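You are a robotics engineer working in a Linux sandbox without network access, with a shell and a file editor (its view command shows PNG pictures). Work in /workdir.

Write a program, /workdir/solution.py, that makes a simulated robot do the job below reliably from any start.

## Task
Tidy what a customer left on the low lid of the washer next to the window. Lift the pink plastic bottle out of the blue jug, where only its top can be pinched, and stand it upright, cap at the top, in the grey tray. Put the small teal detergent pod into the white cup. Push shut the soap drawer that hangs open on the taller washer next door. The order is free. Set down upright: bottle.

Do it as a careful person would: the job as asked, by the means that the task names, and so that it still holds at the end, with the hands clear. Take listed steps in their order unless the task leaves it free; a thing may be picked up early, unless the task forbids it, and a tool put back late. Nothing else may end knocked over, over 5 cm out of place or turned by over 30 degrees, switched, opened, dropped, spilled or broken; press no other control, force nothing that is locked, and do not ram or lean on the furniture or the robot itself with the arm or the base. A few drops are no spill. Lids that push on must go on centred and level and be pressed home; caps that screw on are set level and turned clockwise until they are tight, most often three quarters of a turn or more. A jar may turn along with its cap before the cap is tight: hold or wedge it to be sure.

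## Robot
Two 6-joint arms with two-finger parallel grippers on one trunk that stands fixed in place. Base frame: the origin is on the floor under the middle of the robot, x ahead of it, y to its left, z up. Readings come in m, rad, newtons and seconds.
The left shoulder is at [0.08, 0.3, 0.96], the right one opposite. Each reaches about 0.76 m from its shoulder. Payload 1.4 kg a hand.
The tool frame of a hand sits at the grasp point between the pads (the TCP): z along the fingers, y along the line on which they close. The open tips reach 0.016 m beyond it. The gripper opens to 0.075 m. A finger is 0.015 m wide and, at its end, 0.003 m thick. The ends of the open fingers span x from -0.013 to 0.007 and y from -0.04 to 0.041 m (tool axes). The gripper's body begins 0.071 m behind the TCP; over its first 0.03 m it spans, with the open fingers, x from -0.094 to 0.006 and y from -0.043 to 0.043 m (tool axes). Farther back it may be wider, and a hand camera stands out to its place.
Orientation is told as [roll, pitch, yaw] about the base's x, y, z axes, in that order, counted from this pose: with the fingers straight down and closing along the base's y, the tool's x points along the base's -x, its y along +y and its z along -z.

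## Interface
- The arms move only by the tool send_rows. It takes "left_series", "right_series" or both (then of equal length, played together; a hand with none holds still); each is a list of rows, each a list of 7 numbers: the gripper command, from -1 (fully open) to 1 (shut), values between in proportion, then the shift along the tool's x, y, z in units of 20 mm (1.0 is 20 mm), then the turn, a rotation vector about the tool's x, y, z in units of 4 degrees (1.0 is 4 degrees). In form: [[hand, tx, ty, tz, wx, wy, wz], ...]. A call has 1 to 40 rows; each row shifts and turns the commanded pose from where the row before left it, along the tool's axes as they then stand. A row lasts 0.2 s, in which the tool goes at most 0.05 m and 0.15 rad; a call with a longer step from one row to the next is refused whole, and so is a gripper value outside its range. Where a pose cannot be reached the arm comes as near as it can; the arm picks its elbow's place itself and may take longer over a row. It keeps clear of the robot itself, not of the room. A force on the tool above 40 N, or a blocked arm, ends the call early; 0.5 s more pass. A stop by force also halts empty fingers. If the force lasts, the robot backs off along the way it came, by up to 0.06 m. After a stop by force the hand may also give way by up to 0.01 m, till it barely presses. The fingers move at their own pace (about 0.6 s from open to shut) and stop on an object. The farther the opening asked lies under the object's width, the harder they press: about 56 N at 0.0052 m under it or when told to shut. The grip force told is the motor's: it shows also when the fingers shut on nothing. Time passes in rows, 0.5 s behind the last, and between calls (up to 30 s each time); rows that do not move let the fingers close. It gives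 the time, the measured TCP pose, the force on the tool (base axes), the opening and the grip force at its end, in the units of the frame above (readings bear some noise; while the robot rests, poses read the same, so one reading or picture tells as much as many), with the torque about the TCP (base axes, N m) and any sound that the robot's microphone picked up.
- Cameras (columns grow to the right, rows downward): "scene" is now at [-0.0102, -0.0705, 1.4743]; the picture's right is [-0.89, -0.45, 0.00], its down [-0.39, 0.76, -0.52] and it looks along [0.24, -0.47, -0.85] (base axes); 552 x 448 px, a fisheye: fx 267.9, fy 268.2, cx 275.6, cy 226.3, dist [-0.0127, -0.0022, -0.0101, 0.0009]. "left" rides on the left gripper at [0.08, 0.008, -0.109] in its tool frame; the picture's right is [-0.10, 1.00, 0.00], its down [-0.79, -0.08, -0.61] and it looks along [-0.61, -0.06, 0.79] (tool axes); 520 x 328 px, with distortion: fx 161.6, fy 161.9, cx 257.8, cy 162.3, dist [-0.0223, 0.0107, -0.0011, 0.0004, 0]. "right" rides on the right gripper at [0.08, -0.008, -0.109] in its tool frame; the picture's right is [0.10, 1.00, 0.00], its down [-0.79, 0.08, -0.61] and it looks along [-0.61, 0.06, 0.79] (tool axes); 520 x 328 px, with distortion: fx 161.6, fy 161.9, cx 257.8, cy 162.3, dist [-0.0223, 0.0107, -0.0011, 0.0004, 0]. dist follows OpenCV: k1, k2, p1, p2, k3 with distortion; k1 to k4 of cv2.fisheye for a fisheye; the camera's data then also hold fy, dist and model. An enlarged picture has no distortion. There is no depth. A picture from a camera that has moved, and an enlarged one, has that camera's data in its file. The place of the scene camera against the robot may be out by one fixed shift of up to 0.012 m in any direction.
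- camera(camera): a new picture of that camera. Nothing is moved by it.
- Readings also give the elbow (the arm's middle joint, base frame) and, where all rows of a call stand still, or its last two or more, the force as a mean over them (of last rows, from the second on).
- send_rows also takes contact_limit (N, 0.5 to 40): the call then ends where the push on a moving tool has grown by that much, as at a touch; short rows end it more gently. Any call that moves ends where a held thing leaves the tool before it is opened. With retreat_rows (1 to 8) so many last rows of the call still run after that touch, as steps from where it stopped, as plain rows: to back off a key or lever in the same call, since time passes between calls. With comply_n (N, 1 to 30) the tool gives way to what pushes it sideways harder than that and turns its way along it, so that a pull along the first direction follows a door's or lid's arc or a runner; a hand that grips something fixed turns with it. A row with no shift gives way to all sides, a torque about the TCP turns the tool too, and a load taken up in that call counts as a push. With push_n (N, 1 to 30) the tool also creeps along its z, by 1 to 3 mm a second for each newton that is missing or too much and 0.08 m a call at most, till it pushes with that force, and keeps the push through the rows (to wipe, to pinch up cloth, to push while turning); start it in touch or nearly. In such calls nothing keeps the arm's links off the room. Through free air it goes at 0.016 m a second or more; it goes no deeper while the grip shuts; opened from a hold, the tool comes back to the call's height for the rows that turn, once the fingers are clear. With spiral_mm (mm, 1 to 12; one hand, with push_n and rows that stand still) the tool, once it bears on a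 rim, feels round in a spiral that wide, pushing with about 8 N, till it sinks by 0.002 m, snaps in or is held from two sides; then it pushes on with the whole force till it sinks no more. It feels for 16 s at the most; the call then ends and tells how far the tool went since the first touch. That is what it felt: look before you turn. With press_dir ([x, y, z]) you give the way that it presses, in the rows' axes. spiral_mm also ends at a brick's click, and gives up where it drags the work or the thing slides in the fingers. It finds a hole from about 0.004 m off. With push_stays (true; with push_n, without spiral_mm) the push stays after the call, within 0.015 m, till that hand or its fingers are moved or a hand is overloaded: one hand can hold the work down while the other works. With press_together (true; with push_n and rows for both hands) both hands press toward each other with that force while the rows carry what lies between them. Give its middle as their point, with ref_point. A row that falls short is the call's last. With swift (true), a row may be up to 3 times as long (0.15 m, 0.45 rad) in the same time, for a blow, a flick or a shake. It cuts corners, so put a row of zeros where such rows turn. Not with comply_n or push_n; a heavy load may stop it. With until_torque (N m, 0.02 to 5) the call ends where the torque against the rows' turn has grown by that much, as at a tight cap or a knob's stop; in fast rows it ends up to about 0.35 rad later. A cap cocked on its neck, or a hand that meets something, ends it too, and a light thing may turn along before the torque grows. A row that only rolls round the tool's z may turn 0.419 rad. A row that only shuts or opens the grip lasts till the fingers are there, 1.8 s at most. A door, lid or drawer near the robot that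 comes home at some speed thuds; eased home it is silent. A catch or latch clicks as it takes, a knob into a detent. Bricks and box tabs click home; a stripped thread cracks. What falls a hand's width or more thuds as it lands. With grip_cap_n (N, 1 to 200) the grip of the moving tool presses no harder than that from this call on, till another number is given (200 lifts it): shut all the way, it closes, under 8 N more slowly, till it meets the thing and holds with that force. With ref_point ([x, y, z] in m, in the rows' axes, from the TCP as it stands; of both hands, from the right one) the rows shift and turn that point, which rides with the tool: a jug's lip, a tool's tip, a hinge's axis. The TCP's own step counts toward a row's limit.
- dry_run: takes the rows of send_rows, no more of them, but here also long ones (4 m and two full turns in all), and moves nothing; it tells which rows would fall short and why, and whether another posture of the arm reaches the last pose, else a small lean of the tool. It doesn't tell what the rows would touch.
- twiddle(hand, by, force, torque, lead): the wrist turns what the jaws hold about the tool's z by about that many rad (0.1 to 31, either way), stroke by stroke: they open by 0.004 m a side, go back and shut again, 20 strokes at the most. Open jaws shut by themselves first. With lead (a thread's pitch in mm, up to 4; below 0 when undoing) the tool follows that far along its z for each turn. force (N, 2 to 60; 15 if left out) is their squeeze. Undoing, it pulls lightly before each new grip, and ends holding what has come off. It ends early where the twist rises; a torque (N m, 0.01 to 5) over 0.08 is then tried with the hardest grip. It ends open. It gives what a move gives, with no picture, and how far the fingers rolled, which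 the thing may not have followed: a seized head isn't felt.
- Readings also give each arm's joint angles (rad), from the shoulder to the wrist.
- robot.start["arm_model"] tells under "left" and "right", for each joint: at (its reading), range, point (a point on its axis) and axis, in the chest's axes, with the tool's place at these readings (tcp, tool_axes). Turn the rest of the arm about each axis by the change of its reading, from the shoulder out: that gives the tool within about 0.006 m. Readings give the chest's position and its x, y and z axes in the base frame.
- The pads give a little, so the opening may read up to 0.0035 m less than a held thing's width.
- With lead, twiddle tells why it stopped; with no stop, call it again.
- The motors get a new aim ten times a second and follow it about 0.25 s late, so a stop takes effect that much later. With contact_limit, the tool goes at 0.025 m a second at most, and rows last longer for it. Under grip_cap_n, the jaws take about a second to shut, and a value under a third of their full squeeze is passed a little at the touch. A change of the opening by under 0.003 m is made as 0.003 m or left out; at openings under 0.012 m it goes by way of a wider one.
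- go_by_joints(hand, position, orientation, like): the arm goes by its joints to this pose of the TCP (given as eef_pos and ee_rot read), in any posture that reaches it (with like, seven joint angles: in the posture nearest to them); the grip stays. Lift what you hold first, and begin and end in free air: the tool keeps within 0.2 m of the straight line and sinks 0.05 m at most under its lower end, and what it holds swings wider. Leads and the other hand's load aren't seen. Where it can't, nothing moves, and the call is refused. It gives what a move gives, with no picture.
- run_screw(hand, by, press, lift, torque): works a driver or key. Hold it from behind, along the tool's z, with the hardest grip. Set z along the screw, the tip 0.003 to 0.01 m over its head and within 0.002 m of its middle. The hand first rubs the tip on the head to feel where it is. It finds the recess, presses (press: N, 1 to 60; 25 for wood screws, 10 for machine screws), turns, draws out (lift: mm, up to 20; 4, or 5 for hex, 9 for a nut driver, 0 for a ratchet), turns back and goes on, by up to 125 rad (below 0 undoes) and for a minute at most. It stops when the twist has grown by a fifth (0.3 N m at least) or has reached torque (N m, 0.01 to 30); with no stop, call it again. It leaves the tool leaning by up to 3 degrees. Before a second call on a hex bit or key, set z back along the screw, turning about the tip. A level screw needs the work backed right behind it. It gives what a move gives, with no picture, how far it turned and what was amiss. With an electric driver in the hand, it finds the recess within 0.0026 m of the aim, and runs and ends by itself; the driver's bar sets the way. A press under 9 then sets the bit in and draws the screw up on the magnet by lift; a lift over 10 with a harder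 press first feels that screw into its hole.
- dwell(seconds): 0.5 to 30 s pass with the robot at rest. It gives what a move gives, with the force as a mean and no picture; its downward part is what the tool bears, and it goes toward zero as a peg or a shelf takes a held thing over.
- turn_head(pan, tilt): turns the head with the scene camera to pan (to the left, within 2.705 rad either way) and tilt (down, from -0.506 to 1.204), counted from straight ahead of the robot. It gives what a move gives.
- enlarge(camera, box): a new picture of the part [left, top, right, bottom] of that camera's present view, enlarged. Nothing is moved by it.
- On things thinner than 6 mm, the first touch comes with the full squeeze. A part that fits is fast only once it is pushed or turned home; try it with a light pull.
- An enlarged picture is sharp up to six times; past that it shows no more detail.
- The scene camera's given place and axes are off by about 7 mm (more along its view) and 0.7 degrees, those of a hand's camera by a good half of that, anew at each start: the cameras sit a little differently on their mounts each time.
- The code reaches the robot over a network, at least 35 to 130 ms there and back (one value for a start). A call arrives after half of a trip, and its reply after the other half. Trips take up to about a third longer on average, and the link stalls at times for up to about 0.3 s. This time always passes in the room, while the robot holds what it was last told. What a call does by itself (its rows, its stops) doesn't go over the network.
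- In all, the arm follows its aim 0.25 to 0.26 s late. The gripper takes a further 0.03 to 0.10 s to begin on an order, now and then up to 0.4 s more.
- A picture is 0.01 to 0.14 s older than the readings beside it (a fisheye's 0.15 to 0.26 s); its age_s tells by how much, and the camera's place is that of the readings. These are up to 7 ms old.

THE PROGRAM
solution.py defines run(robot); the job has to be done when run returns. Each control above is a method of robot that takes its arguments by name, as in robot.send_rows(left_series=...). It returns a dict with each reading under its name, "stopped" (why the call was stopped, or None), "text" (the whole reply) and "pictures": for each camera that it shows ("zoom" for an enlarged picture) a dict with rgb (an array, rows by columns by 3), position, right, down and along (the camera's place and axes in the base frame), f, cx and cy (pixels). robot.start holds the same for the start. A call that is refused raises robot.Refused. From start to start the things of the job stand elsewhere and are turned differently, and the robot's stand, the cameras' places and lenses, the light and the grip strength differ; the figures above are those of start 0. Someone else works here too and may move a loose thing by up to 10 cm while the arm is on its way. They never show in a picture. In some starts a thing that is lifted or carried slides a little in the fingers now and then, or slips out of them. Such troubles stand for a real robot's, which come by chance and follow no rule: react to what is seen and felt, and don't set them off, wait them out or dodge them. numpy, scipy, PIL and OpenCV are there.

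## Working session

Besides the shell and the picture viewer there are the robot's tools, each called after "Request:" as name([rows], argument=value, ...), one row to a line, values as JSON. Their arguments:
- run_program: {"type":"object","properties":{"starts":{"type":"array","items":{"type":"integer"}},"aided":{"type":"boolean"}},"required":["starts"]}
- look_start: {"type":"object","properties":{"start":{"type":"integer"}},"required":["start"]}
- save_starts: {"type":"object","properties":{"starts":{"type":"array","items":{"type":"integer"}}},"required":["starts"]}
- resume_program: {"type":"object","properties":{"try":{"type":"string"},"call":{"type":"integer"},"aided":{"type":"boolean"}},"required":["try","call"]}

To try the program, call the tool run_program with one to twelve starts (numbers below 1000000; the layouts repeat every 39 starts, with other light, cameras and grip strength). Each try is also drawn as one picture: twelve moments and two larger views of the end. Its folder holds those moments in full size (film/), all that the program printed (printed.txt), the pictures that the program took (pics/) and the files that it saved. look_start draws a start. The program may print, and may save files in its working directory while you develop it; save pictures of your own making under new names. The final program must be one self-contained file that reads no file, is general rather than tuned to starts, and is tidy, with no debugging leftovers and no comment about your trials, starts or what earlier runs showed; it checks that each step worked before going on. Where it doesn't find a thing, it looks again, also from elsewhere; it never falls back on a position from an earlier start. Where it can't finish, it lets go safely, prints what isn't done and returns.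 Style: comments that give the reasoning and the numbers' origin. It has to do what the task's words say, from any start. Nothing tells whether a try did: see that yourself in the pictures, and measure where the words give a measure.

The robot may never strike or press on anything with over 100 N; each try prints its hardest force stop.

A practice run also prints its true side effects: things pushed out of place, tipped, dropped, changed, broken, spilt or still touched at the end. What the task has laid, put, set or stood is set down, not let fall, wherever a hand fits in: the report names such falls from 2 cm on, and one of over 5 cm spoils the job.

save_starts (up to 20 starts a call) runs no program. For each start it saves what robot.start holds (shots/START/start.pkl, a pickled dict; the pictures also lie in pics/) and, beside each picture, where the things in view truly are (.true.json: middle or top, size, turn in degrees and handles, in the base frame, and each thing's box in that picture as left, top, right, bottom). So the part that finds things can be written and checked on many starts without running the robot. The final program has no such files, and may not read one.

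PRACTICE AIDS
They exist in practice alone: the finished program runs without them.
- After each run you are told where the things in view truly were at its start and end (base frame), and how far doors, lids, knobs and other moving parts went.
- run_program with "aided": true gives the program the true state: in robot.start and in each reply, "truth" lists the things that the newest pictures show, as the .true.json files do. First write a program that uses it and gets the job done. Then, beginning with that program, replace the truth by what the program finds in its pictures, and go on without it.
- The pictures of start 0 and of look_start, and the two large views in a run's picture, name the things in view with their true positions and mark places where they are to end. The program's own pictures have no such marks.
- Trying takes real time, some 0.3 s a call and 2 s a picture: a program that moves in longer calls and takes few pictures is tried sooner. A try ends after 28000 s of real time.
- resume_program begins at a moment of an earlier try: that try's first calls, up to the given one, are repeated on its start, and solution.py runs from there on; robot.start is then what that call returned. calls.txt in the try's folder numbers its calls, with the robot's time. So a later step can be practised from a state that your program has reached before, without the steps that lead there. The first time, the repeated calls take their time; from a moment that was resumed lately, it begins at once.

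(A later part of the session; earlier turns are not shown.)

```bash
cd /workdir/dev; cat src/d_arm.py
```

```text
# ---------------------------------------------------------------------------------------------
# The arms. Link lengths and limits are those of robot.start["arm_model"]. A posture is
# (bearing, lean of the upper arm, bend of the elbow, lean of the wrist, swing, roll), with the
# leans counted outward from straight up.

SHOULDER_OFFSET, UPPER_ARM, FOREARM, WRIST = 0.02, 0.264, 0.2522, 0.074
HAND_LENGTH, HAND_OFFSET, FOREARM_KINK = 0.1663, 0.044, 0.240
LEAST_BEND = 0.2  # with a straighter elbow the arm follows its rows badly; it costs 2.6 mm of reach
FULL_OPEN = 0.075
PLATFORM = ([-0.06, -0.41, 0.8], [0.175, 0.41, 0.9])  # what the arms stand on, in the base frame
ENOUGH_ROOM = 0.025  # some five times what a hand is off after a look

# How far the six joints (rad) and the shoulder (m) may truly lie from what is read: before the
# first look, and anew from one look to the next. The wrist's lean adds up three joints.
LEANS_ADD = np.eye(9) + np.outer(np.eye(9)[3], np.eye(9)[1] + np.eye(9)[2])
FIRST_DOUBT, NEW_DOUBT = (LEANS_ADD @ np.diag(np.square(spread)) @ LEANS_ADD.T for spread in (
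    [0.02, 0.02, 0.02, 0.05, 0.03, 0.03, 0.006, 0.006, 0.005],
    [0.003, 0.003, 0.003, 0.006, 0.006, 0.006, 0.002, 0.002, 0.002]))

Path = collections.namedtuple("Path", "worth option places axes")

# The right-hand finger at zero opening, measured in the hand's camera: its inner face's upper
# edge, and the outer edge of its underside.
FINGER_TOP = np.array([[0.002, 0, 0.0161], [-0.008, 0, 0.0126], [-0.020, 0, -0.0031],
                       [-0.032, 0, -0.0226], [-0.046, 0, -0.0427]])
FINGER_BOTTOM = np.array([[0.007, 0.0015, 0.015], [0.007, 0.0037, 0.004], [0.007, 0.0058, -0.010],
                          [0.007, 0.0117, -0.025], [0.007, 0.0202, -0.045]])
FINGER_BASE = np.array([[0.007, 0.026, -0.055], [0.007, 0.026, -0.068], [-0.04, 0.022, -0.06],
                        [-0.1, 0.01, -0.06]])
FINGER = np.vstack([FINGER_TOP, FINGER_BOTTOM, FINGER_BASE])
# The rest of the hand as balls (x, y, z, radius) in the tool frame.
RAIL = grid([-0.002, -0.044, -0.086], [-0.038, 0, 0.038], [-0.077], [0.01])
MOTOR = grid([-HAND_OFFSET], [0], [-0.11, -0.14, -0.17], [0.033])
CAMERA = np.array([[0.01, 0, -0.118, 0.01], [0.035, 0, -0.118, 0.01], [0.06, 0, -0.118, 0.01],
                   [0.085, 0, -0.118, 0.021]])
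HAND_BALLS = np.vstack([RAIL, MOTOR, CAMERA])

# Round things as (heights, radii), for keeping clear of them.
PROFILES = {"jug": ([0, JUG_HEIGHT], [0.038, JUG_RADIUS]),
            "cup": ([0, CUP_HEIGHT], [0.025, CUP_RADIUS]),
            "pod": ([0, POD_HEIGHT], [0.028, 0.028]),
            "bottle": ([0, 0.135, NECK, CAP_TOP], [BOTTLE_RADIUS, BOTTLE_RADIUS, 0.018, 0.018])}
BOXES = {"tray": ([*-TRAY_HALF, 0], [*TRAY_HALF, TRAY_HEIGHT]),
         "drawer": ([-0.019, -0.062, 0], [0.2, 0.062, 0.095])}


def signed_distance(*beyond):
    """From how far a point lies beyond a solid's faces in each direction."""
    outside = np.sqrt(sum(np.maximum(each, 0) ** 2 for each in beyond))
    return outside + np.minimum(np.maximum.reduce(beyond), 0)


def box_distance(points, low, high):
    return signed_distance(*(np.maximum(low[i] - points[..., i], points[..., i] - high[i])
                             for i in range(3)))


def thing_distance(points, body):
    local = (points - body.place) @ body.axes
    if body.name in BOXES:
        return box_distance(local, *BOXES[body.name])
    heights, radii = PROFILES[body.name]
    height = local[..., 2]
    return signed_distance(np.hypot(local[..., 0], local[..., 1]) - np.interp(height, heights, radii),
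                           np.maximum(-height, height - heights[-1]))


def hand_axes(way, pitch):
    """Tool axes with a level closing line; the fingers point that way, pitch up from straight down."""
    way, pitch = np.broadcast_arrays(way, pitch)
    out, sin, cos = heading(way), np.sin(pitch)[..., None], np.cos(pitch)[..., None]
    return np.stack([-cos * out - sin * Z, np.cross(Z, out), sin * out - cos * Z], -1)


def fingers(points, width):
    """Both fingers, from points on one."""
    right = points + width / 2 * Y
    return right, right * [1, -1, 1]


def around_ball(centre, radius):
    directions = grid(*[[-1, 0, 1]] * 3)
    return centre + radius * unit(directions[directions.any(1)])


class Arm:
    """One arm, with what is known of its errors. Poses and postures are true ones, not readings."""

    def __init__(self, robot, side, base, things):
        self.robot, self.side, self.base, self.things = robot, side, base, things
        self.sign = 1 if side == "left" else -1
        self.offsets, self.shift = np.zeros(6), np.zeros(3)  # of the joints and of the shoulder
        self.doubt = FIRST_DOUBT
        self.lens_shift = np.zeros(3)  # of the camera from its nominal place
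        self.measured = False  # whether a look has told these yet
        self.width = FULL_OPEN  # the opening asked for
        self.load = None  # the held thing, in the tool frame
        self.way_out = None  # the pose to go back to, while the hand is in among the things
        self.read(robot.start)
        self.aim = self.posture  # what the motors were last told

    # Kinematics

    @property
    def pivot(self):
        return self.base.point([0.06, 0.3 * self.sign, 0.96]) + self.shift

    @property
    def least_bend(self):
        return LEAST_BEND + max(self.offsets[2], -0.1)

    def way_to(self, place):
        return bearing(place - self.pivot)

    def chain(self, posture):
        """The tool's place and axes, and the shoulder, the elbow and both wrist joints."""
        way, upper, bend, wrist, swing, roll = np.moveaxis(posture[..., None], -2, 0)
        out = heading(way[..., 0]) @ self.base.axes.T

        def leaning(angle):
            return np.sin(angle) * out + np.cos(angle) * Z

        joints = np.cumsum([self.pivot + SHOULDER_OFFSET * out, UPPER_ARM * leaning(upper),
                            FOREARM * leaning(upper + bend), WRIST * leaning(wrist)], 0)
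        z = np.cos(swing) * leaning(wrist) + np.sin(swing) * np.cross(Z, out)
        unrolled = leaning(wrist + np.pi / 2)
        x = np.cos(roll) * unrolled + np.sin(roll) * np.cross(z, unrolled)
        place = joints[3] + HAND_LENGTH * z + HAND_OFFSET * x
        return place, np.stack([x, np.cross(z, x), z], -1), np.moveaxis(joints, 0, -2)

    def pose(self, posture=None):
        return self.chain(self.posture if posture is None else posture)[:2]

    def solve(self, place, axes, least_bend=None):
        """The posture for a pose, and whether the arm can take it."""
        axes = self.base.axes.T @ axes
        x, z = axes[..., 0], axes[..., 2]
        straightest = np.cos(self.least_bend if least_bend is None else least_bend)
        joint = (place - self.pivot) @ self.base.axes - HAND_OFFSET * x - HAND_LENGTH * z
        way = bearing(joint)
        out = heading(way)
        swing = np.arcsin(np.clip(dot(z, np.cross(Z, out)), -1, 1))
        wrist = np.arctan2(dot(z, out), z[..., 2]) % (2 * np.pi)
        far = dot(joint, out) - SHOULDER_OFFSET - WRIST * np.sin(wrist)
        high = joint[..., 2] - WRIST * np.cos(wrist)
        cosine = (far ** 2 + high ** 2 - UPPER_ARM ** 2 - FOREARM ** 2) / (2 * UPPER_ARM * FOREARM)
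        bend = np.arccos(np.clip(cosine, -1, straightest))
        upper = np.arctan2(far, high) - np.arctan2(FOREARM * np.sin(bend),
                                                   UPPER_ARM + FOREARM * np.cos(bend))
        unrolled = np.cos(wrist)[..., None] * out - np.sin(wrist)[..., None] * Z
        roll = np.arctan2(dot(x, np.cross(z, unrolled)), dot(x, unrolled))
        posture = np.stack(np.broadcast_arrays(way, upper, bend, wrist, swing, roll), -1)
        # Each motor stays some 0.1 rad short of its end.
        way, upper, bend, wrist, swing, roll = np.moveaxis(posture - self.offsets, -1, 0)
        return posture, ((cosine <= straightest) & (bend < 2.72) & (np.abs(upper - 0.26) < 1.7)
                         & (np.abs(wrist - upper - bend - FOREARM_KINK) < 1.45) & (np.abs(way) < 2.45)
                         & (np.abs(swing) < 1.4) & (np.abs(roll) < 1.95))

    def read(self, reply):
        angles = Rotation.from_euler("xyz", reply[self.side + "_ee_rot"]).as_matrix()
        self.read_pose = np.array(reply[self.side + "_eef_pos"]), angles @ np.diag([-1, 1, -1])
        motors = self.solve(self.base.point(self.read_pose[0]) + self.shift,
                            self.base.axes @ self.read_pose[1], 0)[0]
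        self.posture = motors + self.offsets
        self.gap = reply[self.side + "_grip_width"]
        self.squeeze = reply[self.side + "_finger_force"]
        self.force = self.base.axes @ reply[self.side + "_force"]
        self.heard = reply.get("heard", "")

    def correct(self, place, axes):
        """Lays the error that a look has found to the joints and the shoulder (a Kalman filter)."""
        def miss(step):
            here, here_axes = self.pose(self.posture + step[:6])
            return np.r_[place - here - step[6:], turn_vector(axes @ here_axes.T)]

        slope = np.column_stack([miss(-1e-5 * each) - miss(1e-5 * each) for each in np.eye(9)]) / 2e-5
        doubt = self.doubt + NEW_DOUBT
        noise = np.diag(np.repeat([0.0005, 0.002], 3) ** 2)
        gain = doubt @ slope.T @ np.linalg.inv(slope @ doubt @ slope.T + noise)
        step = gain @ miss(np.zeros(9))
        self.doubt = doubt - gain @ slope @ doubt
        self.shift = self.shift + step[6:]
        self.offsets, self.posture, self.aim = (
            each + step[:6] for each in (self.offsets, self.posture, self.aim))

    def held(self):
        place, axes = self.pose()
        return Body(self.load.name, place + axes @ self.load.place, axes @ self.load.axes)

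    def holds(self):
        """Empty fingers press with next to nothing, or have shut further than any of the things."""
        return self.gap > 0.02 and self.squeeze > 0.8

    def carries(self, name):
        return self.load is not None and self.load.name == name

    def note_held(self, body):
        place, axes = self.pose()
        self.load = Body(body.name, (body.place - place) @ axes, axes.T @ body.axes)

    # Shape

    def hand_clouds(self):
        """The hand's convex parts in the tool frame."""
        parts = [np.vstack([around_ball(ball[:3], ball[3]) for ball in balls])
                 for balls in (RAIL, MOTOR)]
        return [*fingers(FINGER, self.gap), *parts]

    def clouds(self, posture=None):
        """What the arm hides from the head, with 12 mm to spare for what isn't known of its pose."""
        place, axes, joints = self.chain(self.posture if posture is None else posture)
        stalk = np.vstack([around_ball(ball[:3], ball[3]) for ball in CAMERA])
        hand = [place + around_ball(part[:, None], 0.012).reshape(-1, 3) @ axes.T
                for part in self.hand_clouds() + [stalk]]
        return hand + [np.vstack([around_ball(start, 0.07), around_ball(end, 0.07)])
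                       for start, end in zip(joints, joints[1:])]

    def clearance(self, posture, touching=(), width=None, empty=False):
        """How far the arm and its load stay from everything.

        What is named as touching may be met by the fingers and the load, not by the rest.
        """
        place, axes, joints = self.chain(posture)
        ends = list(fingers(FINGER, width or max(self.width, self.gap)))
        if self.load and not empty:
            ends.append(np.vstack(self.load.clouds())[::6])
        ends = np.vstack(ends)
        tool = np.vstack([ends, HAND_BALLS[:, :3]]) @ np.swapaxes(axes, -1, -2)
        points = np.concatenate([place[..., None, :] + tool, joints[..., 1:, :]], -2)
        radii = np.r_[np.zeros(len(ends)), HAND_BALLS[:, 3], 0.06, 0.055, 0.05]
        gaps = {name: box_distance(points, *box) for name, box in FURNITURE.items()}
        gaps.update({name: thing_distance(points, body) for name, body in self.things.items()})
        gaps["platform"] = box_distance((points - self.shift - self.base.place) @ self.base.axes,
                                        *PLATFORM)
        return np.min([(gap - radii)[..., len(ends) * (name in touching):].min(-1)
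                       for name, gap in gaps.items()], 0)

    def best_path(self, places, axes, penalty, margin=ENOUGH_ROOM, **contact):
        """Of many paths (option, pose along it), the one with most room, less its penalty.

        Room is the least of the clearance, a margin given, and what reach is left to spare.
        """
        places, axes = np.broadcast_arrays(places[..., None], axes)
        places = places[..., 0]
        postures, possible = self.solve(places, axes)
        bend = postures[..., 2].min(-1)
        spare = (UPPER_ARM + FOREARM) * (np.cos(self.least_bend / 2) - np.cos(bend / 2))
        limit = np.minimum(np.minimum(margin, ENOUGH_ROOM), 0.003 + 2.5 * spare)
        hope = np.where(possible.all(-1), limit - penalty, -np.inf)
        best = Path(-np.inf, None, None, None)
        # Clearance takes long to work out, so the most hopeful options come first.
        for batch in np.array_split(np.argsort(-hope), len(hope) // 60 + 1):
            if hope[batch[0]] <= best.worth:
                break
            room = self.clearance(postures[batch], **contact).min(-1)
            worth = np.where(room > 0.003, np.minimum(hope[batch], room - penalty[batch]), -np.inf)
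            if worth.max() > best.worth:
                index = batch[worth.argmax()]
                best = Path(worth.max(), index, places[index], axes[index])
        return best

    # Motion

    def send(self, rows, **options):
        for first in range(0, len(rows), 40):
            reply = self.robot.send_rows(**{self.side + "_series": rows[first:first + 40]}, **options)
            self.read(reply)
            if reply["stopped"]:
                self.aim = self.posture  # a stop drops the command where the arm has got to
                return reply["stopped"]
        return None

    def row(self, shift=(0, 0, 0), rotation=(0, 0, 0)):
        return [1 - 2 * self.width / FULL_OPEN, *(np.array(shift) / 0.02).tolist(),
                *(np.degrees(rotation) / 4).tolist()]

    def command(self, legs, speed, **options):
        """Leads the motors' aim along legs (arrays of postures), easing in and out of each.

        The speed is in m/s; a turn of 1 rad counts as 0.25 m. Gives why it was stopped, if it was.
        """
        aims = [self.aim]
        for leg in legs:
            leg = np.vstack([aims[-1], leg])
            fine = np.linspace(leg[:-1], leg[1:], 9, axis=1).reshape(-1, 6)
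            places, axes, _ = self.chain(fine)
            turns = np.linalg.norm(turn_vector(np.swapaxes(axes[:-1], 1, 2) @ axes[1:]), axis=1)
            lengths = np.maximum(np.linalg.norm(np.diff(places, axis=0), axis=1), 0.25 * turns)
            gone = np.r_[0, np.cumsum(lengths + 1e-9)]
            time = np.linspace(0, 1, int(1.5 * gone[-1] / (0.2 * speed)) + 2)[1:]
            share = time * time * (3 - 2 * time)  # its top speed is 1.5 times the mean
            aims += list(np.column_stack([np.interp(share * gone[-1], gone, q) for q in fine.T]))
        places, axes, _ = self.chain(np.array(aims) - self.offsets)
        back = np.swapaxes(axes[:-1], 1, 2)
        rows = map(self.row, rotated(back, np.diff(places, axis=0)), turn_vector(back @ axes[1:]))
        self.aim = aims[-1]
        return self.send(list(rows), **options)

    def follow(self, legs, speed):
        stopped = self.command(legs, speed)
        # The soft pod's giving way in the grip is taken for its loss, once.
        if stopped and "left the tool" in stopped and self.holds():
            stopped = self.command(legs, speed)
        if self.load and not self.holds():
            name, self.load = self.load.name, None
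            raise Trouble(f"the {name} slipped out of the fingers")
        if stopped:
            raise Trouble(f"the {self.side} arm was stopped: {stopped}")

    def leading(self, postures):
        """Aims for these postures with the lead that the soft joints need at present."""
        most = 0.25 if self.load else 0.08  # the full bottle weighs the hand down by some 4 cm
        aims = postures + np.clip(self.aim - self.posture, -most, most)
        aims[..., 2] = np.maximum(aims[..., 2], self.least_bend)
        return aims

    def reach(self, place, axes):
        """The posture for a pose that has to be met; 4 mm of shortfall are let pass."""
        posture, possible = self.solve(place, axes)
        short = np.linalg.norm(self.pose(posture)[0] - place, axis=-1)
        if not np.all(possible | ((short > 1e-6) & (short < 0.004))):
            raise Trouble(f"the {self.side} arm doesn't reach")
        return posture

    def settle(self, posture, within):
        """Friction and weight leave the arm off its aim, so the aim is led on by what is missing."""
        goal_place, goal_axes = self.pose(posture)
        for _ in range(6):
            place, axes = self.pose()
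            if (np.linalg.norm(place - goal_place) < within
                    and 0.08 * np.linalg.norm(turn_vector(axes.T @ goal_axes)) < within):
                return
            self.follow([self.leading(posture)], 0.1)

    def glide(self, place, axes, speed=0.06, within=0.0015):
        """Goes in a straight line to a pose."""
        here, here_axes = self.pose()
        share = np.linspace(0, 1, 6)[1:, None]
        rotation = turn(share * turn_vector(here_axes.T @ axes))
        path = self.solve(here + share * (place - here), here_axes @ rotation)[0]
        goal = self.reach(place, axes)
        self.follow([self.leading(path)], speed)
        self.settle(goal, within)

    def detours(self, posture):
        """A posture, and others near it that are drawn back and raised."""
        place, axes = self.pose(posture)
        out = heading(self.way_to(place))
        back, up, tilt = grid([0, 0.04, 0.1, 0.2], [0, 0.04, 0.09, 0.16], [0, 1.6]).T[:, 2:, None]
        # Tilting with the rise, as if about the shoulder, keeps a far hand in reach.
        others, possible = self.solve(place - back * out + up * Z,
                                      turn(up * tilt * np.cross(out, Z)) @ axes)
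        return np.vstack([posture, np.unique(others[possible], axis=0)])

    def leg_costs(self, starts, ends):
        """A leg costs its length in joint space, and much more where it comes near anything."""
        starts, ends = np.broadcast_arrays(starts, ends)
        room = self.clearance(np.linspace(starts, ends, 14, axis=-2))
        length = np.linalg.norm((ends - starts) * [0.6, 0.3, 0.2, 0.5, 0.3, 0.2], axis=-1)
        return length * (1 + 30 * (ramp(-room, -0.04, 0.04) ** 2).mean(-1) * 4), room.min(-1)

    def travel(self, place, axes, speed=0.15):
        """Goes to a pose around whatever is in the way."""
        goal = self.reach(place, axes)
        first, last = self.detours(self.posture), self.detours(goal)
        parts = [self.leg_costs(self.posture, first[:, None]), self.leg_costs(first[:, None], last),
                 self.leg_costs(last, goal)]
        # No route may come nearer to anything than 8 mm, or than its two ends have to.
        least = min(0.008, self.clearance(np.array([self.posture, goal])).min() - 0.002)
        cost = sum(np.where(room < least, np.inf, cost) for cost, room in parts)
        if not np.isfinite(cost.min()):
            raise Trouble(f"the {self.side} arm has no free way")
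        i, j = np.unravel_index(cost.argmin(), cost.shape)
        legs = np.array([first[i], last[j], goal])[[i > 0, True, j > 0]]
        self.follow(self.leading(legs) if self.load else legs, speed)
        self.settle(goal, 0.004)

    def grip(self, width, force=200):
        self.width = width
        self.send([self.row()], grip_cap_n=force)
```

```bash
cd /workdir/dev; cat src/e_plan.py
```

```text
# ---------------------------------------------------------------------------------------------
# Plans. Each lays out many paths for the hand, from a standoff in to the pose that does the work
# and on from there, and takes the best. Penalties are in m of room that awkwardness is worth.

POD_OPENING, CAP_OPENING = 0.064, 0.06  # 1 cm to spare on each side
POD_PAD = np.array([0.001, 0, 0.009])  # the fingertips' middle, about 8 mm over their lowest point
PUSH_HEIGHT = 0.077  # on the drawer's front: between its handle and its upper edge
OVERSHOOT = 0.02  # at the arm's 2 N/mm and more, that is good for a catch of 25 N
LIFT, LOWERING = JUG_HEIGHT + 0.02, TRAY_HEIGHT + 0.025
SHARES = np.array([1, 0.65, 0.35, 0.1, 0])[:, None]  # of the way back from the goal to the standoff
GOAL = len(SHARES) - 1


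def approach(arm, place, axes, back, rise, tilt):
    """Paths to these poses from back along the fingers and from above.

    Higher up the hand is tilted as if it swung about the shoulder, so it needs no more reach.
    """
    back, rise, tilt = (np.reshape(each, (-1, 1, 1)) * SHARES for each in (back, rise, tilt))
    left = np.cross(Z, heading(arm.way_to(place)))[:, None]
    return place[:, None] - back * axes[:, None, :, 2] + rise * Z, turn(-tilt * left) @ axes[:, None]


def there_and_back(path):
    if path.places is None:
        return path
    return path._replace(places=np.vstack([path.places, path.places[-2::-1]]),
                         axes=np.vstack([path.axes, path.axes[-2::-1]]))


def plan_vantage(arm, view, cloud):
    """The pose from which the hand's camera best looks down on points; its view is in the tool frame.

    A rolled hand holds the camera out to the side, which gets it 15 cm farther than beneath the hand.
    """
    spot = np.r_[cloud.mean(0)[:2], LID]
    way = arm.way_to(spot) - bearing(arm.base.axes[:, 0])
    postures = grid(way + steps(0.3, 0.1), np.arange(-0.4, 1.1, 0.2), np.arange(0.4, 2.1, 0.27),
                    np.arange(1.9, 2.9, 0.15), [0], steps(1.8, 0.6))
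    places, axes = arm.pose(postures)

    def hidden(points):
        return 1 - view.sees((points - places[:, None]) @ axes, view.robot_depth).mean(1)

    sight = places + axes @ view.mount_place - spot
    penalty = (0.05 * np.maximum(np.arccos(unit(sight)[:, 2]), 0.3) + 0.003 * np.abs(postures[:, 5])
               + 0.5 * (sight[:, 2] - 0.28) ** 2 + 0.1 * hidden(cloud) + 0.01 * hidden(LANDMARKS[::20, :3]))
    return arm.best_path(places[:, None], axes[:, None], penalty)


def plan_push(arm):
    """The path of shut fingers from 5 cm before the drawer, to touching it, to where it is shut."""
    way, pitch = grid(steps(0.6, 0.1), np.radians(np.arange(40, 86, 5))).T
    front = arm.things["drawer"].point(PUSH_HEIGHT * Z)
    stroke = DRAWER_SHUT[0] - front[0]
    tips = front + np.vstack([-0.05 * SHARES, stroke / 2, stroke]) * X
    # Near the shoulder the hand has to slant; at the end it must be flat enough to clear the washer.
    flattening = np.maximum(1.25 - pitch, 0)[:, None] * [0, 0, 0, 0, 0, 0.5, 1]
    axes = hand_axes(way[:, None], pitch[:, None] + flattening)
    swing = way - arm.way_to(front)
    # The soft arm only presses the catch home if it can be aimed well beyond it.
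    presses = arm.solve(tips[-1] + OVERSHOOT * X - axes[:, -1] @ FINGER_TOP[0], axes[:, -1])[1]
    without_drawer = copy.copy(arm)
    without_drawer.things = {name: body for name, body in arm.things.items() if name != "drawer"}
    return without_drawer.best_path(
        tips - axes @ FINGER_TOP[0], axes,
        0.02 * (way ** 2 + swing ** 2) + 0.01 * (pitch - 1.2) ** 2 + 0.02 * ~presses,
        touching=["tall washer"], width=0.001)


def plan_pod_grasp(arm, pod):
    """The path to a pinch of the pod's sides; for want of reach, up to 1 cm short of their middle."""
    swing, pitch, upright, short = grid(steps(1.2, 0.07), np.radians(np.arange(9, 55, 3)), [0, 0.5, 1],
                                        [0, 0.005, 0.01]).T
    way = arm.way_to(pod.place) + swing
    axes = hand_axes(way, pitch)
    place = pod.place + (POD_HEIGHT / 2 + 0.001) * Z - short[:, None] * heading(way) - axes @ POD_PAD
    rise = 0.07 * upright
    # The fingers turn the pod square to them as they shut, but the less they have to the better.
    askew = (way - bearing(pod.axes[:, 0]) + np.pi / 4) % (np.pi / 2) - np.pi / 4
    return there_and_back(arm.best_path(
        *approach(arm, place, axes, 0.09 * (1 - upright), rise, 1.4 * rise),
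        0.03 * askew ** 2 + 0.003 * swing ** 2 + 0.01 * (pitch - 0.4) ** 2 + 100 * short ** 2,
        touching=["pod", "lid"], width=POD_OPENING))


def cup_poses(arm):
    """The middle of the cup's mouth, and hand poses for it as (pitch, way, axes, penalty)."""
    mouth = arm.things["cup"].point(CUP_HEIGHT * Z)
    swing, pitch = grid(steps(0.9, 0.1), np.radians(np.arange(15, 86, 2.5))).T
    way = arm.way_to(mouth) + swing
    return mouth, pitch, way, hand_axes(way, pitch), 0.003 * swing ** 2


def plan_pod_release(arm):
    """The path that dips the pod into the cup's mouth. The opening fingers don't fit in.

    Across its corners the pod is as wide as the mouth, and lying level it can hang there. So it is
    tilted, by 50 degrees if that can be done, with its lower edge well inside: 14 mm off the middle.
    """
    mouth, pitch, way, axes, penalty = cup_poses(arm)
    pod = arm.load or Body("pod", POD_PAD, hand_axes(0.0, 0.6).T)
    tilt = pitch - np.arccos(-pod.axes[2, 2])
    aside = np.where(tilt < 0, -1, 1) * np.maximum(POD_WIDTH / 2 * np.cos(tilt) - 0.014, 0)
    place = mouth + aside[:, None] * heading(way) - axes @ (pod.point(POD_HEIGHT / 2 * Z) * [1, 0, 1])
    place[:, 2] = mouth[2] + 0.005 - (axes @ FINGER_BOTTOM[0])[:, 2]
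    return there_and_back(arm.best_path(
        *approach(arm, place, axes, 0.02, 0.03, 0), penalty + 0.015 * np.abs(np.abs(tilt) - 0.87),
        touching=["cup"], width=POD_OPENING))


def plan_pod_press(arm):
    """The path of shut fingers straight down into the cup, as deep as they stay off its rim."""
    mouth, pitch, _, axes, penalty = cup_poses(arm)
    depth = np.minimum((CUP_RADIUS - 0.008) / np.tan(pitch), 0.02)
    place = mouth - depth[:, None] * Z - axes @ (FINGER_BOTTOM[0] * [1, 0, 1])
    return there_and_back(arm.best_path(*approach(arm, place, axes, 0, 0.06, 0.08), penalty - depth + 0.02,
                                        touching=["cup"], width=0.001))


def cap_hold(pitch, depth):
    """The bottle in the tool frame, with its cap's axis this far along the fingers from the TCP."""
    axes = hand_axes(0.0, pitch).T
    # The middle of the finger's face, which narrows toward its tip.
    pad = np.array([np.interp(depth, [-0.004, 0.009], [-0.005, 0]), 0, depth])
    return Body("bottle", pad - CAP_MIDDLE * axes[:, 2], axes)


def upright_pose(hold, foot, way):
    """The hand's pose that stands the held bottle on this foot, with the fingers pointing that way."""
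    up = hold.axes[:, 2]
    ahead = unit(np.cross(Y, up))
    axes = turn(np.asarray(way)[..., None] * Z) @ np.array([ahead, np.cross(up, ahead), up])
    return foot - axes @ hold.place, axes


def plan_upright(arm, hold, feet, margins, rise, swings=steps(0.45, 0.15)):
    """Where, of these feet with their margins, and how the hand best lifts or lowers the bottle.

    The path has the empty hand's way in, and then the foot's way straight up. The top may tilt
    toward the robot meanwhile; 0.25 rad leave the bottle free in the jug's wider mouth.
    """
    index, swing, tilt = grid(np.arange(len(feet)), swings, np.arange(0, 0.26, 0.05)).T
    foot, margin = feet[index.astype(int)], margins[index.astype(int)]
    place, axes = upright_pose(hold, foot, arm.way_to(foot) + swing)
    way_in = approach(arm, place, axes, 0.09, 0, 0)
    raised, tilted = approach(arm, foot, axes, 0, rise, tilt)
    way_up = (raised - tilted @ hold.place)[:, -2::-1], tilted[:, -2::-1]
    penalty = 0.01 * swing ** 2 + 0.01 * tilt + 0.05 * np.maximum(0.04 - margin, 0)
    return arm.best_path(*(np.concatenate(pair, 1) for pair in zip(way_in, way_up)), penalty, margin,
                         touching=["bottle"], width=CAP_OPENING, empty=True)


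def plan_lowering(arm, feet, margins):
    path = plan_upright(arm, arm.load, feet, margins, LOWERING)
    return path if path.places is None else path._replace(places=path.places[::-1], axes=path.axes[::-1])


def tray_spots(things):
    """Places for the bottle's foot in the tray, and the room from there to its walls."""
    local = grid(steps(0.028, 0.007), steps(0.048, 0.008), [FLOOR_THICKNESS])
    margins = (TRAY_HALF - 0.002 - BOTTLE_RADIUS - np.abs(local[:, :2])).min(1)
    return things["tray"].point(local), margins


def free_spots(things, taker):
    """Free places on the lid, and how much room and reach they leave to the arm that goes on."""
    feet = grid(np.arange(0.04, 0.2, 0.015), steps(0.285, 0.015), [LID])
    margins = np.min([thing_distance(feet + 0.02 * Z, body) - BOTTLE_RADIUS
                      for body in things.values()], 0)
    margins = np.minimum(margins, 0.76 - np.linalg.norm((feet - taker.pivot)[:, :2], axis=1))
    return feet[margins > 0.01], margins[margins > 0.01]


def plan_bottle(arm, feet, margins):
    """The path to the pinch that serves best both for the lift and for one of these places."""
    foot = arm.things["bottle"].place
    best = Path(-np.inf, None, None, None)
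    # Deep in the fingers the cap is held best; their very tips reach 12 mm farther.
    pitch, depth = grid(np.radians(np.arange(54, 115, 4)), [-0.004, 0.002, 0.008]).T
    penalty = 0.004 * (pitch - 1.2) ** 2 + 70 * (depth + 0.004) ** 2
    for index in np.argsort(penalty):
        hold = cap_hold(pitch[index], depth[index])
        if len(feet) and ENOUGH_ROOM - penalty[index] > best.worth:
            path = plan_upright(arm, hold, foot[None], np.ones(1), LIFT)
            if path.worth - penalty[index] > best.worth:
                worth = min(path.worth, plan_upright(arm, hold, feet, margins, LOWERING).worth)
                best = max(best, path._replace(worth=worth - penalty[index]), key=lambda p: p.worth)
    return best
```

```bash
cd /workdir/dev; head -c 29000 src/f_job.py
```

```text
# ---------------------------------------------------------------------------------------------
# The job

# The pod is soft: squashed to this width it presses back with 3 N, ten times its weight.
POD_PINCH, POD_GRIP, CAP_GRIP = 0.028, 8, 45
LID_MIDDLE = np.array([0.12, 0.02, 0.96])
LOOSE_THINGS = ("jug", "tray", "bottle", "cup", "pod")  # the large first: they hide the small
STEPS, TRIES = ("drawer", "pod", "bottle"), 5


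class Job:
    def __init__(self, robot):
        self.robot = robot
        self.things = {}  # where each thing is known to be; what a hand holds is not among them
        self.base = self.find_washers()
        self.arms = [Arm(robot, side, self.base, self.things) for side in ("left", "right")]
        self.head_place = self.base.point(robot.start["pictures"]["scene"]["position"])
        self.head_target = self.head_pose = None
        self.tool_views = {}  # the last view of each hand that has been put to work
        self.parked = set()
        self.pod_in = None  # the "cup", or only its "mouth"
        self.left, self.tried = STEPS, collections.Counter()

    # Looking

    def find_washers(self):
        base = locate_robot(self.robot.start["pictures"]["scene"])
        for pan in (-0.4, 0.3, -1.1, 1.0):
            if base is None:
                self.robot.turn_head(pan=pan, tilt=0.7)
                base = locate_robot(self.robot.camera(camera="scene")["pictures"]["scene"])
        if base is None:
            raise Trouble("the washers are not to be seen")
        return base

    def bodies(self):
        return [*self.things.values(), *(arm.held() for arm in self.arms if arm.load)]

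    def head_look(self, target):
        """An enlarged, corrected head picture of what lies around a point."""
        if not np.array_equal(target, self.head_target):
            ray = (target - self.head_place) @ self.base.axes
            self.robot.turn_head(pan=float(bearing(ray)), tilt=float(np.arcsin(-unit(ray)[2])))
            self.head_target, self.head_pose = target, None
        # 130 pixels to each side are 28 degrees, which takes in the whole lid.
        whole = self.robot.start["pictures"]["scene"]
        box = [int(whole[key]) + half for half in (-130, 130) for key in ("cx", "cy")]
        view = head_view(self.robot.enlarge(camera="scene", box=box)["pictures"]["zoom"], self.base)
        view.robot_depth = view.depth_map([cloud for arm in self.arms for cloud in arm.clouds()])
        # The head is only turned with the arms drawn in, when most of the landmarks show.
        if self.head_pose is None:
            if not align(view, [WASHERS], 0.015, 0.012):
                raise Trouble("the head doesn't make out the washers")
            self.head_pose = view.place, view.axes
        view.place, view.axes = self.head_pose
        return view

    def hand_view(self, arm, picture):
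        """A hand's new picture, in its tool frame."""
        view = View(picture, *arm.read_pose)
        view.place, view.axes = np.zeros(3), np.eye(3)
        view.mount_place += arm.lens_shift
        return view

    def measure_lens(self, arm):
        """Each camera sits a few mm off its nominal place; the fingers' edges in its picture tell."""
        picture = self.robot.enlarge(camera=arm.side, box=[110, 100, 410, 290])["pictures"]["zoom"]
        view = self.hand_view(arm, picture)
        edges = [straight_edge(start, end, outward * np.sign(start[1]) * Y, [1, 1, 1], 6)
                 for rim, outward in ((FINGER_TOP, -1), (FINGER_BOTTOM, 1))
                 for line in fingers(rim, arm.gap) for start, end in zip(line, line[1:])]
        edges = np.vstack(edges)
        shifts = grid(steps(0.009, 0.001), steps(0.009, 0.001), steps(0.012, 0.003)) @ view.mount_axes.T
        scores = edge_score(view, edges - np.pad(shifts, ((0, 0), (0, 9)))[:, None], 2, view.image)
        view.place = shifts[(scores.mean(1) - 0.01 * dot(shifts, shifts) / 0.004 ** 2).argmax()]
        fit([view], [Body("fingers", edges=edges)], {view: [0.002] * 3 + [0] * 3}, (4, 3, 2))
        arm.lens_shift = arm.lens_shift + view.place

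    def look(self, arm, shift=0.005, swing=0.015, target=None):
        """Corrects what is known of a hand's pose, and of its target, by the hand's camera.

        Gives the view, or None if it shows too little that is known.
        """
        view = self.hand_view(arm, self.robot.camera(camera=arm.side)["pictures"][arm.side])
        view.robot_depth = view.depth_map(arm.hand_clouds())
        self.tool_views[arm] = copy.copy(view)
        if arm.carries("bottle"):
            self.check_hold(arm, view)
        if arm.load:
            view.robot_depth = view.depth_map(arm.load.clouds())
        view.place, view.axes = arm.pose()
        # All things serve as landmarks; the head knows better than a far hand where they stand.
        standing = [body if name == target else copy.copy(body) for name, body in self.things.items()]
        if not align(view, [WASHERS, *standing], shift, swing):
            return None
        spreads = {body: resting_spread(body.name, 0.002) for body in standing}
        fit([view], [WASHERS, *standing], {view: np.repeat([shift, swing], 3), **spreads}, (4, 3, 3))
        arm.correct(view.place, view.axes)
        return view

    def check_hold(self, arm, view):
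        """Finds how the bottle hangs in the fingers: it can slide on their faces and swing."""
        trials = []
        for slide, swing in grid([0, 0.004, 0.008], steps(0.16, 0.08)):
            bottle = copy.copy(arm.load)
            guess = np.r_[-slide * bottle.axes[:, 2], swing * Y]
            bottle.nudge(guess)
            fit([view], [bottle], {bottle: [0.004, 0.001, 0.004, 0.01, 0.08, 0.01]}, (8, 5, 3), moved=guess)
            trials.append((agreement(view, bottle, [])[1], bottle))
        found, bottle = max(trials, key=lambda trial: trial[0])
        if found > max(agreement(view, arm.load, [])[1] + 0.1, 0.6):
            arm.load = bottle

    def watch_bottle(self, arm, view):
        """Corrects a hand's pose by where the head sees its bottle; raised, it sees no landmarks."""
        bottle = arm.held()
        fit([view], [bottle], {bottle: np.repeat([0.006, 0.025], 3)}, (10, 8, 5, 3, 3), self.bodies())
        shown, found = agreement(view, bottle, self.bodies())
        if shown > 0.4 and found > 0.6:
            axes = bottle.axes @ arm.load.axes.T
            arm.correct(bottle.place - axes @ arm.load.place, axes)

    def review(self, view, names=LOOSE_THINGS, enough=0.78):
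        """Checks things against a picture, and seeks those that are unknown or not in their place."""
        for name in names:
            if name == "pod" and name in self.missing() and "cup" in self.things:
                self.look_into_cup(view)
            if name not in self.things and name not in self.missing():
                continue
            shown, found = (agreement(view, self.things[name], self.bodies())
                            if name in self.things else (1, 0))
            if shown < 0.25 or found > enough:
                continue
            body = (search_bottle(view, self.bodies()) if name == "bottle"
                    else search(view, name, self.bodies()))
            if body and agreement(view, body, self.bodies())[1] > found + 0.1:
                self.things[name] = body
            elif not body and found < GONE:
                self.things.pop(name, None)

    def look_into_cup(self, view):
        """Down in the cup the pod fills a tenth to a third of the mouth; hanging in it, three quarters."""
        share = through_mouth(view, self.things["cup"], "pod", self.bodies())
        if share > 0.03:
            self.pod_in = "mouth" if share > 0.5 else "cup"

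    def survey(self):
        view = self.head_look(LID_MIDDLE)
        for arm in self.arms:
            if arm.carries("bottle"):
                self.watch_bottle(arm, view)
        self.review(view)

    def missing(self):
        known = [body.name for body in self.bodies()] + ["pod"] * bool(self.pod_in)
        return [name for name in LOOSE_THINGS if name not in known]

    def look_down(self, cloud):
        """Looks at these points from above, with the camera of the nearest hand that is free to."""
        arm = min(self.arms, key=lambda arm: (arm.carries("bottle"), np.linalg.norm(cloud - arm.pivot)))
        self.call_up(arm)
        path = plan_vantage(arm, self.tool_views[arm], cloud)
        if path.places is not None:
            arm.travel(path.places[0], path.axes[0])
            view = self.look(arm, 0.008, 0.025)
            if view:
                self.review(view, enough=0.6)

    def look_over_cup(self):
        self.look_down(self.things["cup"].point(round_solid((0.045, 0), (0.045, CUP_HEIGHT))[::6]))

    def scout(self):
        """Looks behind the things and into the cup; the head then sees what the parked arm hid."""
        for y in (-0.21, 0.0, 0.21):
            if self.missing():
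                self.look_down(grid(np.linspace(0, 0.25, 4), y + steps(0.11, 0.11), [LID, LID + 0.06]))
                self.survey()
        if "pod" in self.missing() and "cup" in self.things:
            self.look_over_cup()

    def take_stock(self):
        """Looks at everything with the arms out of the way; gives the steps that are left."""
        for arm in self.arms:
            self.park(arm)
        if not self.drawer_is_shut():
            self.things["drawer"] = (search_drawer(self.head_look(DRAWER_SHUT + [0, 0.04, 0.12]))
                                     or Body("drawer", DRAWER_SHUT - 0.15 * X))
        self.survey()
        self.scout()
        done = {"drawer": self.drawer_is_shut(), "pod": self.pod_in == "cup",
                "bottle": self.bottle_is_in_tray()}
        return [name for name in done if not done[name]]

    def need(self, *names):
        missing = [name for name in names if name not in self.things]
        if missing:
            raise Trouble("not found: " + ", ".join(missing))

    # Moving

    def park(self, arm):
        """Draws the arm in, turned so that it hides as little as may be from the head."""
        if arm.side in self.parked:
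            return
        way = bearing(self.base.axes[:, 0]) + arm.sign * np.arange(0, 2.1, 0.25)
        places, axes = arm.pivot + 0.25 * heading(way) + 0.05 * Z, hand_axes(way, 0.7)
        if arm.carries("bottle"):
            places, axes = upright_pose(arm.load, places + 0.13 * heading(way), way)
        postures = arm.solve(places, axes)[0]
        sights = np.vstack([grid([0, 0.15], np.linspace(-0.33, 0.33, 8), [LID]),
                            grid([-0.14, 0], [0.36, 0.48, 0.6], [0.75, 0.9])])
        rays = unit(sights - self.head_place)
        parts = np.concatenate([arm.chain(postures)[2], places[:, None]], 1) - self.head_place
        passing = np.linalg.norm(np.cross(parts[:, :, None], rays), axis=-1).min(1)
        hidden = ramp(-passing, -0.14, -0.06).mean(1)
        cramped = ramp(-arm.clearance(postures), -0.06, 0)
        best = np.argmin(hidden + cramped + 0.005 * np.arange(len(way)))
        arm.travel(places[best], axes[best])
        self.parked.add(arm.side)

    def call_up(self, arm):
        """Parks the other arm; at its first use, measures this one's errors well clear of all."""
        self.park(self.other(arm))
        self.parked.discard(arm.side)
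        if not arm.measured:
            way = arm.way_to(LID_MIDDLE)
            far = np.clip((-0.13 - arm.pivot[0]) / np.cos(way), 0.28, 0.5)
            arm.grip(FULL_OPEN)
            arm.travel(arm.pivot + far * heading(way) + 0.1 * Z, hand_axes(way, 0.75))
            self.measure_lens(arm)
            # Unmeasured, a hand may be off by 6 degrees and, with the head's error, by 3 cm.
            if not self.look(arm, 0.015, 0.05):
                raise Trouble(f"the {arm.side} hand doesn't make out the washers")
            arm.measured = True

    def confirm(self, arm, target, after_travel=False):
        """Makes sure of the hand's pose and of what is around it; tells if anything was moved."""
        known = dict(self.things)
        if after_travel or arm.carries("bottle"):
            self.survey()
        view = self.look(arm, *((0.008, 0.025) if after_travel else (0.003, 0.01)), target)
        if view is None and not arm.carries("bottle"):
            raise Trouble(f"the {arm.side} hand doesn't make out what is before it")
        if view and target != "drawer":
            self.review(view, [name for name in LOOSE_THINGS if name in known], GONE + 0.1)
        self.need(*known)
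        return any(self.things[name] is not body for name, body in known.items())

    def close_in(self, arm, target, plan):
        """Takes the hand along the path that plan() gives, up to just short of its goal.

        Gives the path from the goal on. The target is a thing's name, or None for a bare place.
        """
        looked = False
        for _ in range(6):
            path = plan()
            if path.places is None:
                raise Trouble(f"the {arm.side} arm has no way to the {target or 'lid'}")
            place, axes = arm.pose()
            if (not looked or np.linalg.norm(path.places[0] - place) > 0.04
                    or np.linalg.norm(turn_vector(axes.T @ path.axes[0])) > 0.25):
                arm.travel(path.places[0], path.axes[0], 0.1 if arm.load else 0.15)
                self.confirm(arm, target, after_travel=True)
                looked = True
                continue
            arm.way_out = path.places[0], path.axes[0]
            kept_to = self.keeping_to(arm, target, path)
            for index in (GOAL - 2, GOAL - 1):
                arm.glide(*kept_to()[index])
                if self.confirm(arm, target):
                    self.back_out(arm)
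                    break
            else:
                return kept_to()[GOAL:]
        raise Trouble(f"the {arm.side} arm finds no steady way to the {target or 'lid'}")

    def keeping_to(self, arm, target, path):
        """A function that gives a path's poses as later looks place the target and the load."""
        aim = self.things.get(target, WASHERS)
        place, load = aim.place, arm.load or WASHERS

        def poses():
            now = arm.load or WASHERS
            axes = path.axes @ load.axes @ now.axes.T
            return list(zip(path.places + aim.place - place + path.axes @ load.place - axes @ now.place,
                            axes))
        return poses

    def back_out(self, arm):
        pose, arm.way_out = arm.way_out, None
        if pose:
            arm.glide(*pose, within=0.01)

    def take(self, arm, name, way_on):
        """Shuts the fingers on a thing and lifts it along the rest of the path."""
        arm.glide(*way_on[0])
        arm.grip(*((POD_PINCH, POD_GRIP) if name == "pod" else (0, CAP_GRIP)))
        if not arm.holds() or arm.gap > 2 * CAP_RADIUS + 0.004:
            raise Trouble(f"the fingers shut to {arm.gap:.3f} m and don't hold the {name}")
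        arm.note_held(self.things.pop(name))
        arm.way_out = way_on[-1]
        for pose in way_on[1:]:
            arm.glide(*pose, within=0.003)
        arm.way_out = None

    def release(self, arm, way_on):
        """Lets go and draws the hand back; gives the thing as it was let go."""
        if arm.load.name == "pod":
            arm.glide(*way_on[0])
        body, arm.load = arm.held(), None
        arm.grip(POD_OPENING if body.name == "pod" else CAP_OPENING)
        arm.way_out = way_on[-1]
        arm.glide(*way_on[2], 0.04, 0.004)
        self.back_out(arm)
        return body

    def stand_bottle(self, arm, target, spots):
        way_on = self.close_in(arm, target, lambda: plan_lowering(arm, *spots()))
        # Aimed a little too low and with no lead, the soft arm sinks till the floor bears the weight.
        place, axes = way_on[0]
        arm.follow([arm.solve(place - 0.005 * Z, axes)[0]], 0.025)
        self.look(arm, 0.003, 0.01)
        foot = self.release(arm, way_on).place
        self.things["bottle"] = Body("bottle", [*foot[:2], floor_under(foot, self.bodies())])

    def put_down(self, arm, taker):
        """Sets what a hand holds on a free place of the lid, in reach of the arm that is to go on."""
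        if arm.load.name == "bottle":
            self.stand_bottle(arm, None, lambda: free_spots(self.things, taker))
            return
        feet, margins = free_spots(self.things, taker)
        pods = [Body("pod", feet[index]) for index in best_few(margins, feet, 0.04, 8)]
        pod = max(pods, key=lambda pod: min(plan_pod_grasp(each, pod).worth for each in (arm, taker)))
        self.release(arm, self.close_in(arm, None, lambda: plan_pod_grasp(arm, pod)))

    def recover(self):
        """Lets go of anything that was gripped amiss, and draws the hands out from among the things."""
        for arm in self.arms:
            if not arm.load and arm.holds():
                arm.grip(POD_OPENING)
            self.back_out(arm)

    def carrier(self):
        return next((arm for arm in self.arms if arm.load), None)

    def other(self, arm):
        return self.arms[1 - self.arms.index(arm)]

    # The three steps

    def drawer_is_shut(self):
        return "drawer" in self.things and self.things["drawer"].place[0] > DRAWER_SHUT[0] - 0.003

    def shut_drawer(self):
        arm = max(self.arms, key=lambda arm: plan_push(arm).worth)
        self.call_up(arm)
        arm.grip(0, 20)
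        home, axes = self.close_in(arm, "drawer", lambda: plan_push(arm))[-1]
        arm.glide(home - 0.012 * X, axes, 0.04, 0.005)
        # The last bit goes slowly, till the catch has clicked or the washer stops the drawer.
        for force in (28, 36):
            arm.command([arm.leading(arm.solve(home + OVERSHOOT * X, axes)[0])], 0.015, contact_limit=force)
            if "click" in arm.heard:
                break
        arm.way_out = home - 0.07 * X, axes
        self.back_out(arm)
        # Whether it is shut is for the head to say; till then it is taken to be a little open.
        self.things["drawer"].place = DRAWER_SHUT - 0.01 * X

    def fetch_pod(self):
        self.need("pod")
        grasps = {arm: plan_pod_grasp(arm, self.things["pod"]).worth for arm in self.arms}
        arm = max(self.arms, key=lambda arm: (min(grasps[arm], plan_pod_release(arm).worth), grasps[arm]))
        self.call_up(arm)
        arm.grip(POD_OPENING)
        self.take(arm, "pod", self.close_in(arm, "pod", lambda: plan_pod_grasp(arm, self.things["pod"])))
        return arm

    def press_pod_in(self):
        arm = max(self.arms, key=lambda arm: plan_pod_press(arm).worth)
        self.call_up(arm)
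        arm.grip(0, 20)
        place, axes = self.close_in(arm, "cup", lambda: plan_pod_press(arm))[0]
        self.pod_in = None
        arm.glide(place, axes, within=0.005)
        self.back_out(arm)
        arm.grip(POD_OPENING)

    def put_pod_in_cup(self):
        self.need("cup")
        if self.pod_in == "mouth":
            self.press_pod_in()
        else:
            arm = self.carrier() or self.fetch_pod()
            self.call_up(arm)
            if plan_pod_release(arm).places is None:
                self.put_down(arm, self.other(arm))
                return
            self.release(arm, self.close_in(arm, "cup", lambda: plan_pod_release(arm)))
        self.look_over_cup()

    def bottle_is_in_tray(self):
        if "bottle" not in self.things or "tray" not in self.things:
            return False
        local = (self.things["bottle"].place - self.things["tray"].place) @ self.things["tray"].axes
        return np.all(np.abs(local[:2]) < TRAY_HALF - BOTTLE_RADIUS + 0.008)

    def fetch_bottle(self):
        """Lifts the bottle; tells whether it is to be set down for the other arm."""
        self.need("bottle")
        options = [(arm, lambda: tray_spots(self.things)) for arm in self.arms]
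        worths = [plan_bottle(arm, *spots()).worth for arm, spots in options]
        # Where no arm reaches both the bottle and the tray well, one sets it down for the other.
        if max(worths) < 0.008:
            options += [(arm, lambda taker=self.other(arm): free_spots(self.things, taker))
                        for arm in self.arms]
            worths += [plan_bottle(arm, *spots()).worth - 0.012 for arm, spots in options[2:]]
        arm, spots = options[np.argmax(worths)]
        hand_over = np.argmax(worths) >= 2
        self.call_up(arm)
        arm.grip(CAP_OPENING)
        self.take(arm, "bottle", self.close_in(arm, "bottle", lambda: plan_bottle(arm, *spots())))
        self.confirm(arm, None)
        return hand_over

    def move_bottle(self):
        self.need("tray")
        hand_over = not self.carrier() and self.fetch_bottle()
        arm = self.carrier()
        self.call_up(arm)
        if hand_over or plan_lowering(arm, *tray_spots(self.things)).places is None:
            self.put_down(arm, self.other(arm))
        else:
            self.stand_bottle(arm, "tray", lambda: tray_spots(self.things))

    def advance(self):
        """Takes stock and does one step; tells whether there was one left to try."""
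        self.recover()
        self.left = self.take_stock()
        names = [name for name in self.left if self.tried[name] < TRIES]
        arm = self.carrier()
        if arm and arm.load.name not in names:
            self.call_up(arm)
            self.put_down(arm, arm)
        elif names:
            # A step that has failed waits its turn: another may clear its way.
            name = arm.load.name if arm else min(names, key=self.tried.__getitem__)
            self.tried[name] += 1
            {"drawer": self.shut_drawer, "pod": self.put_pod_in_cup, "bottle": self.move_bottle}[name]()
        return bool(arm or names)

    def work(self):
        for arm in self.arms:
            way = arm.way_to(arm.pose()[0])
            arm.glide(arm.pivot + 0.25 * heading(way) + 0.05 * Z, hand_axes(way, 0.7), 0.15, 0.02)
        for _ in range(len(self.left) * TRIES + 3):
            try:
                if not self.advance():
                    break
            except Trouble as trouble:
                print(f"Looking again: {trouble}.")
        self.recover()
        for arm in self.arms:
            self.park(arm)


def run(robot):
    job = None
    try:
        job = Job(robot)
        job.work()
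    except (Trouble, robot.Refused) as trouble:
        print(f"Giving up: {trouble}.")
    left = job.left if job else STEPS
    print("Not done: " + ", ".join(left) if left else "All done.")
```

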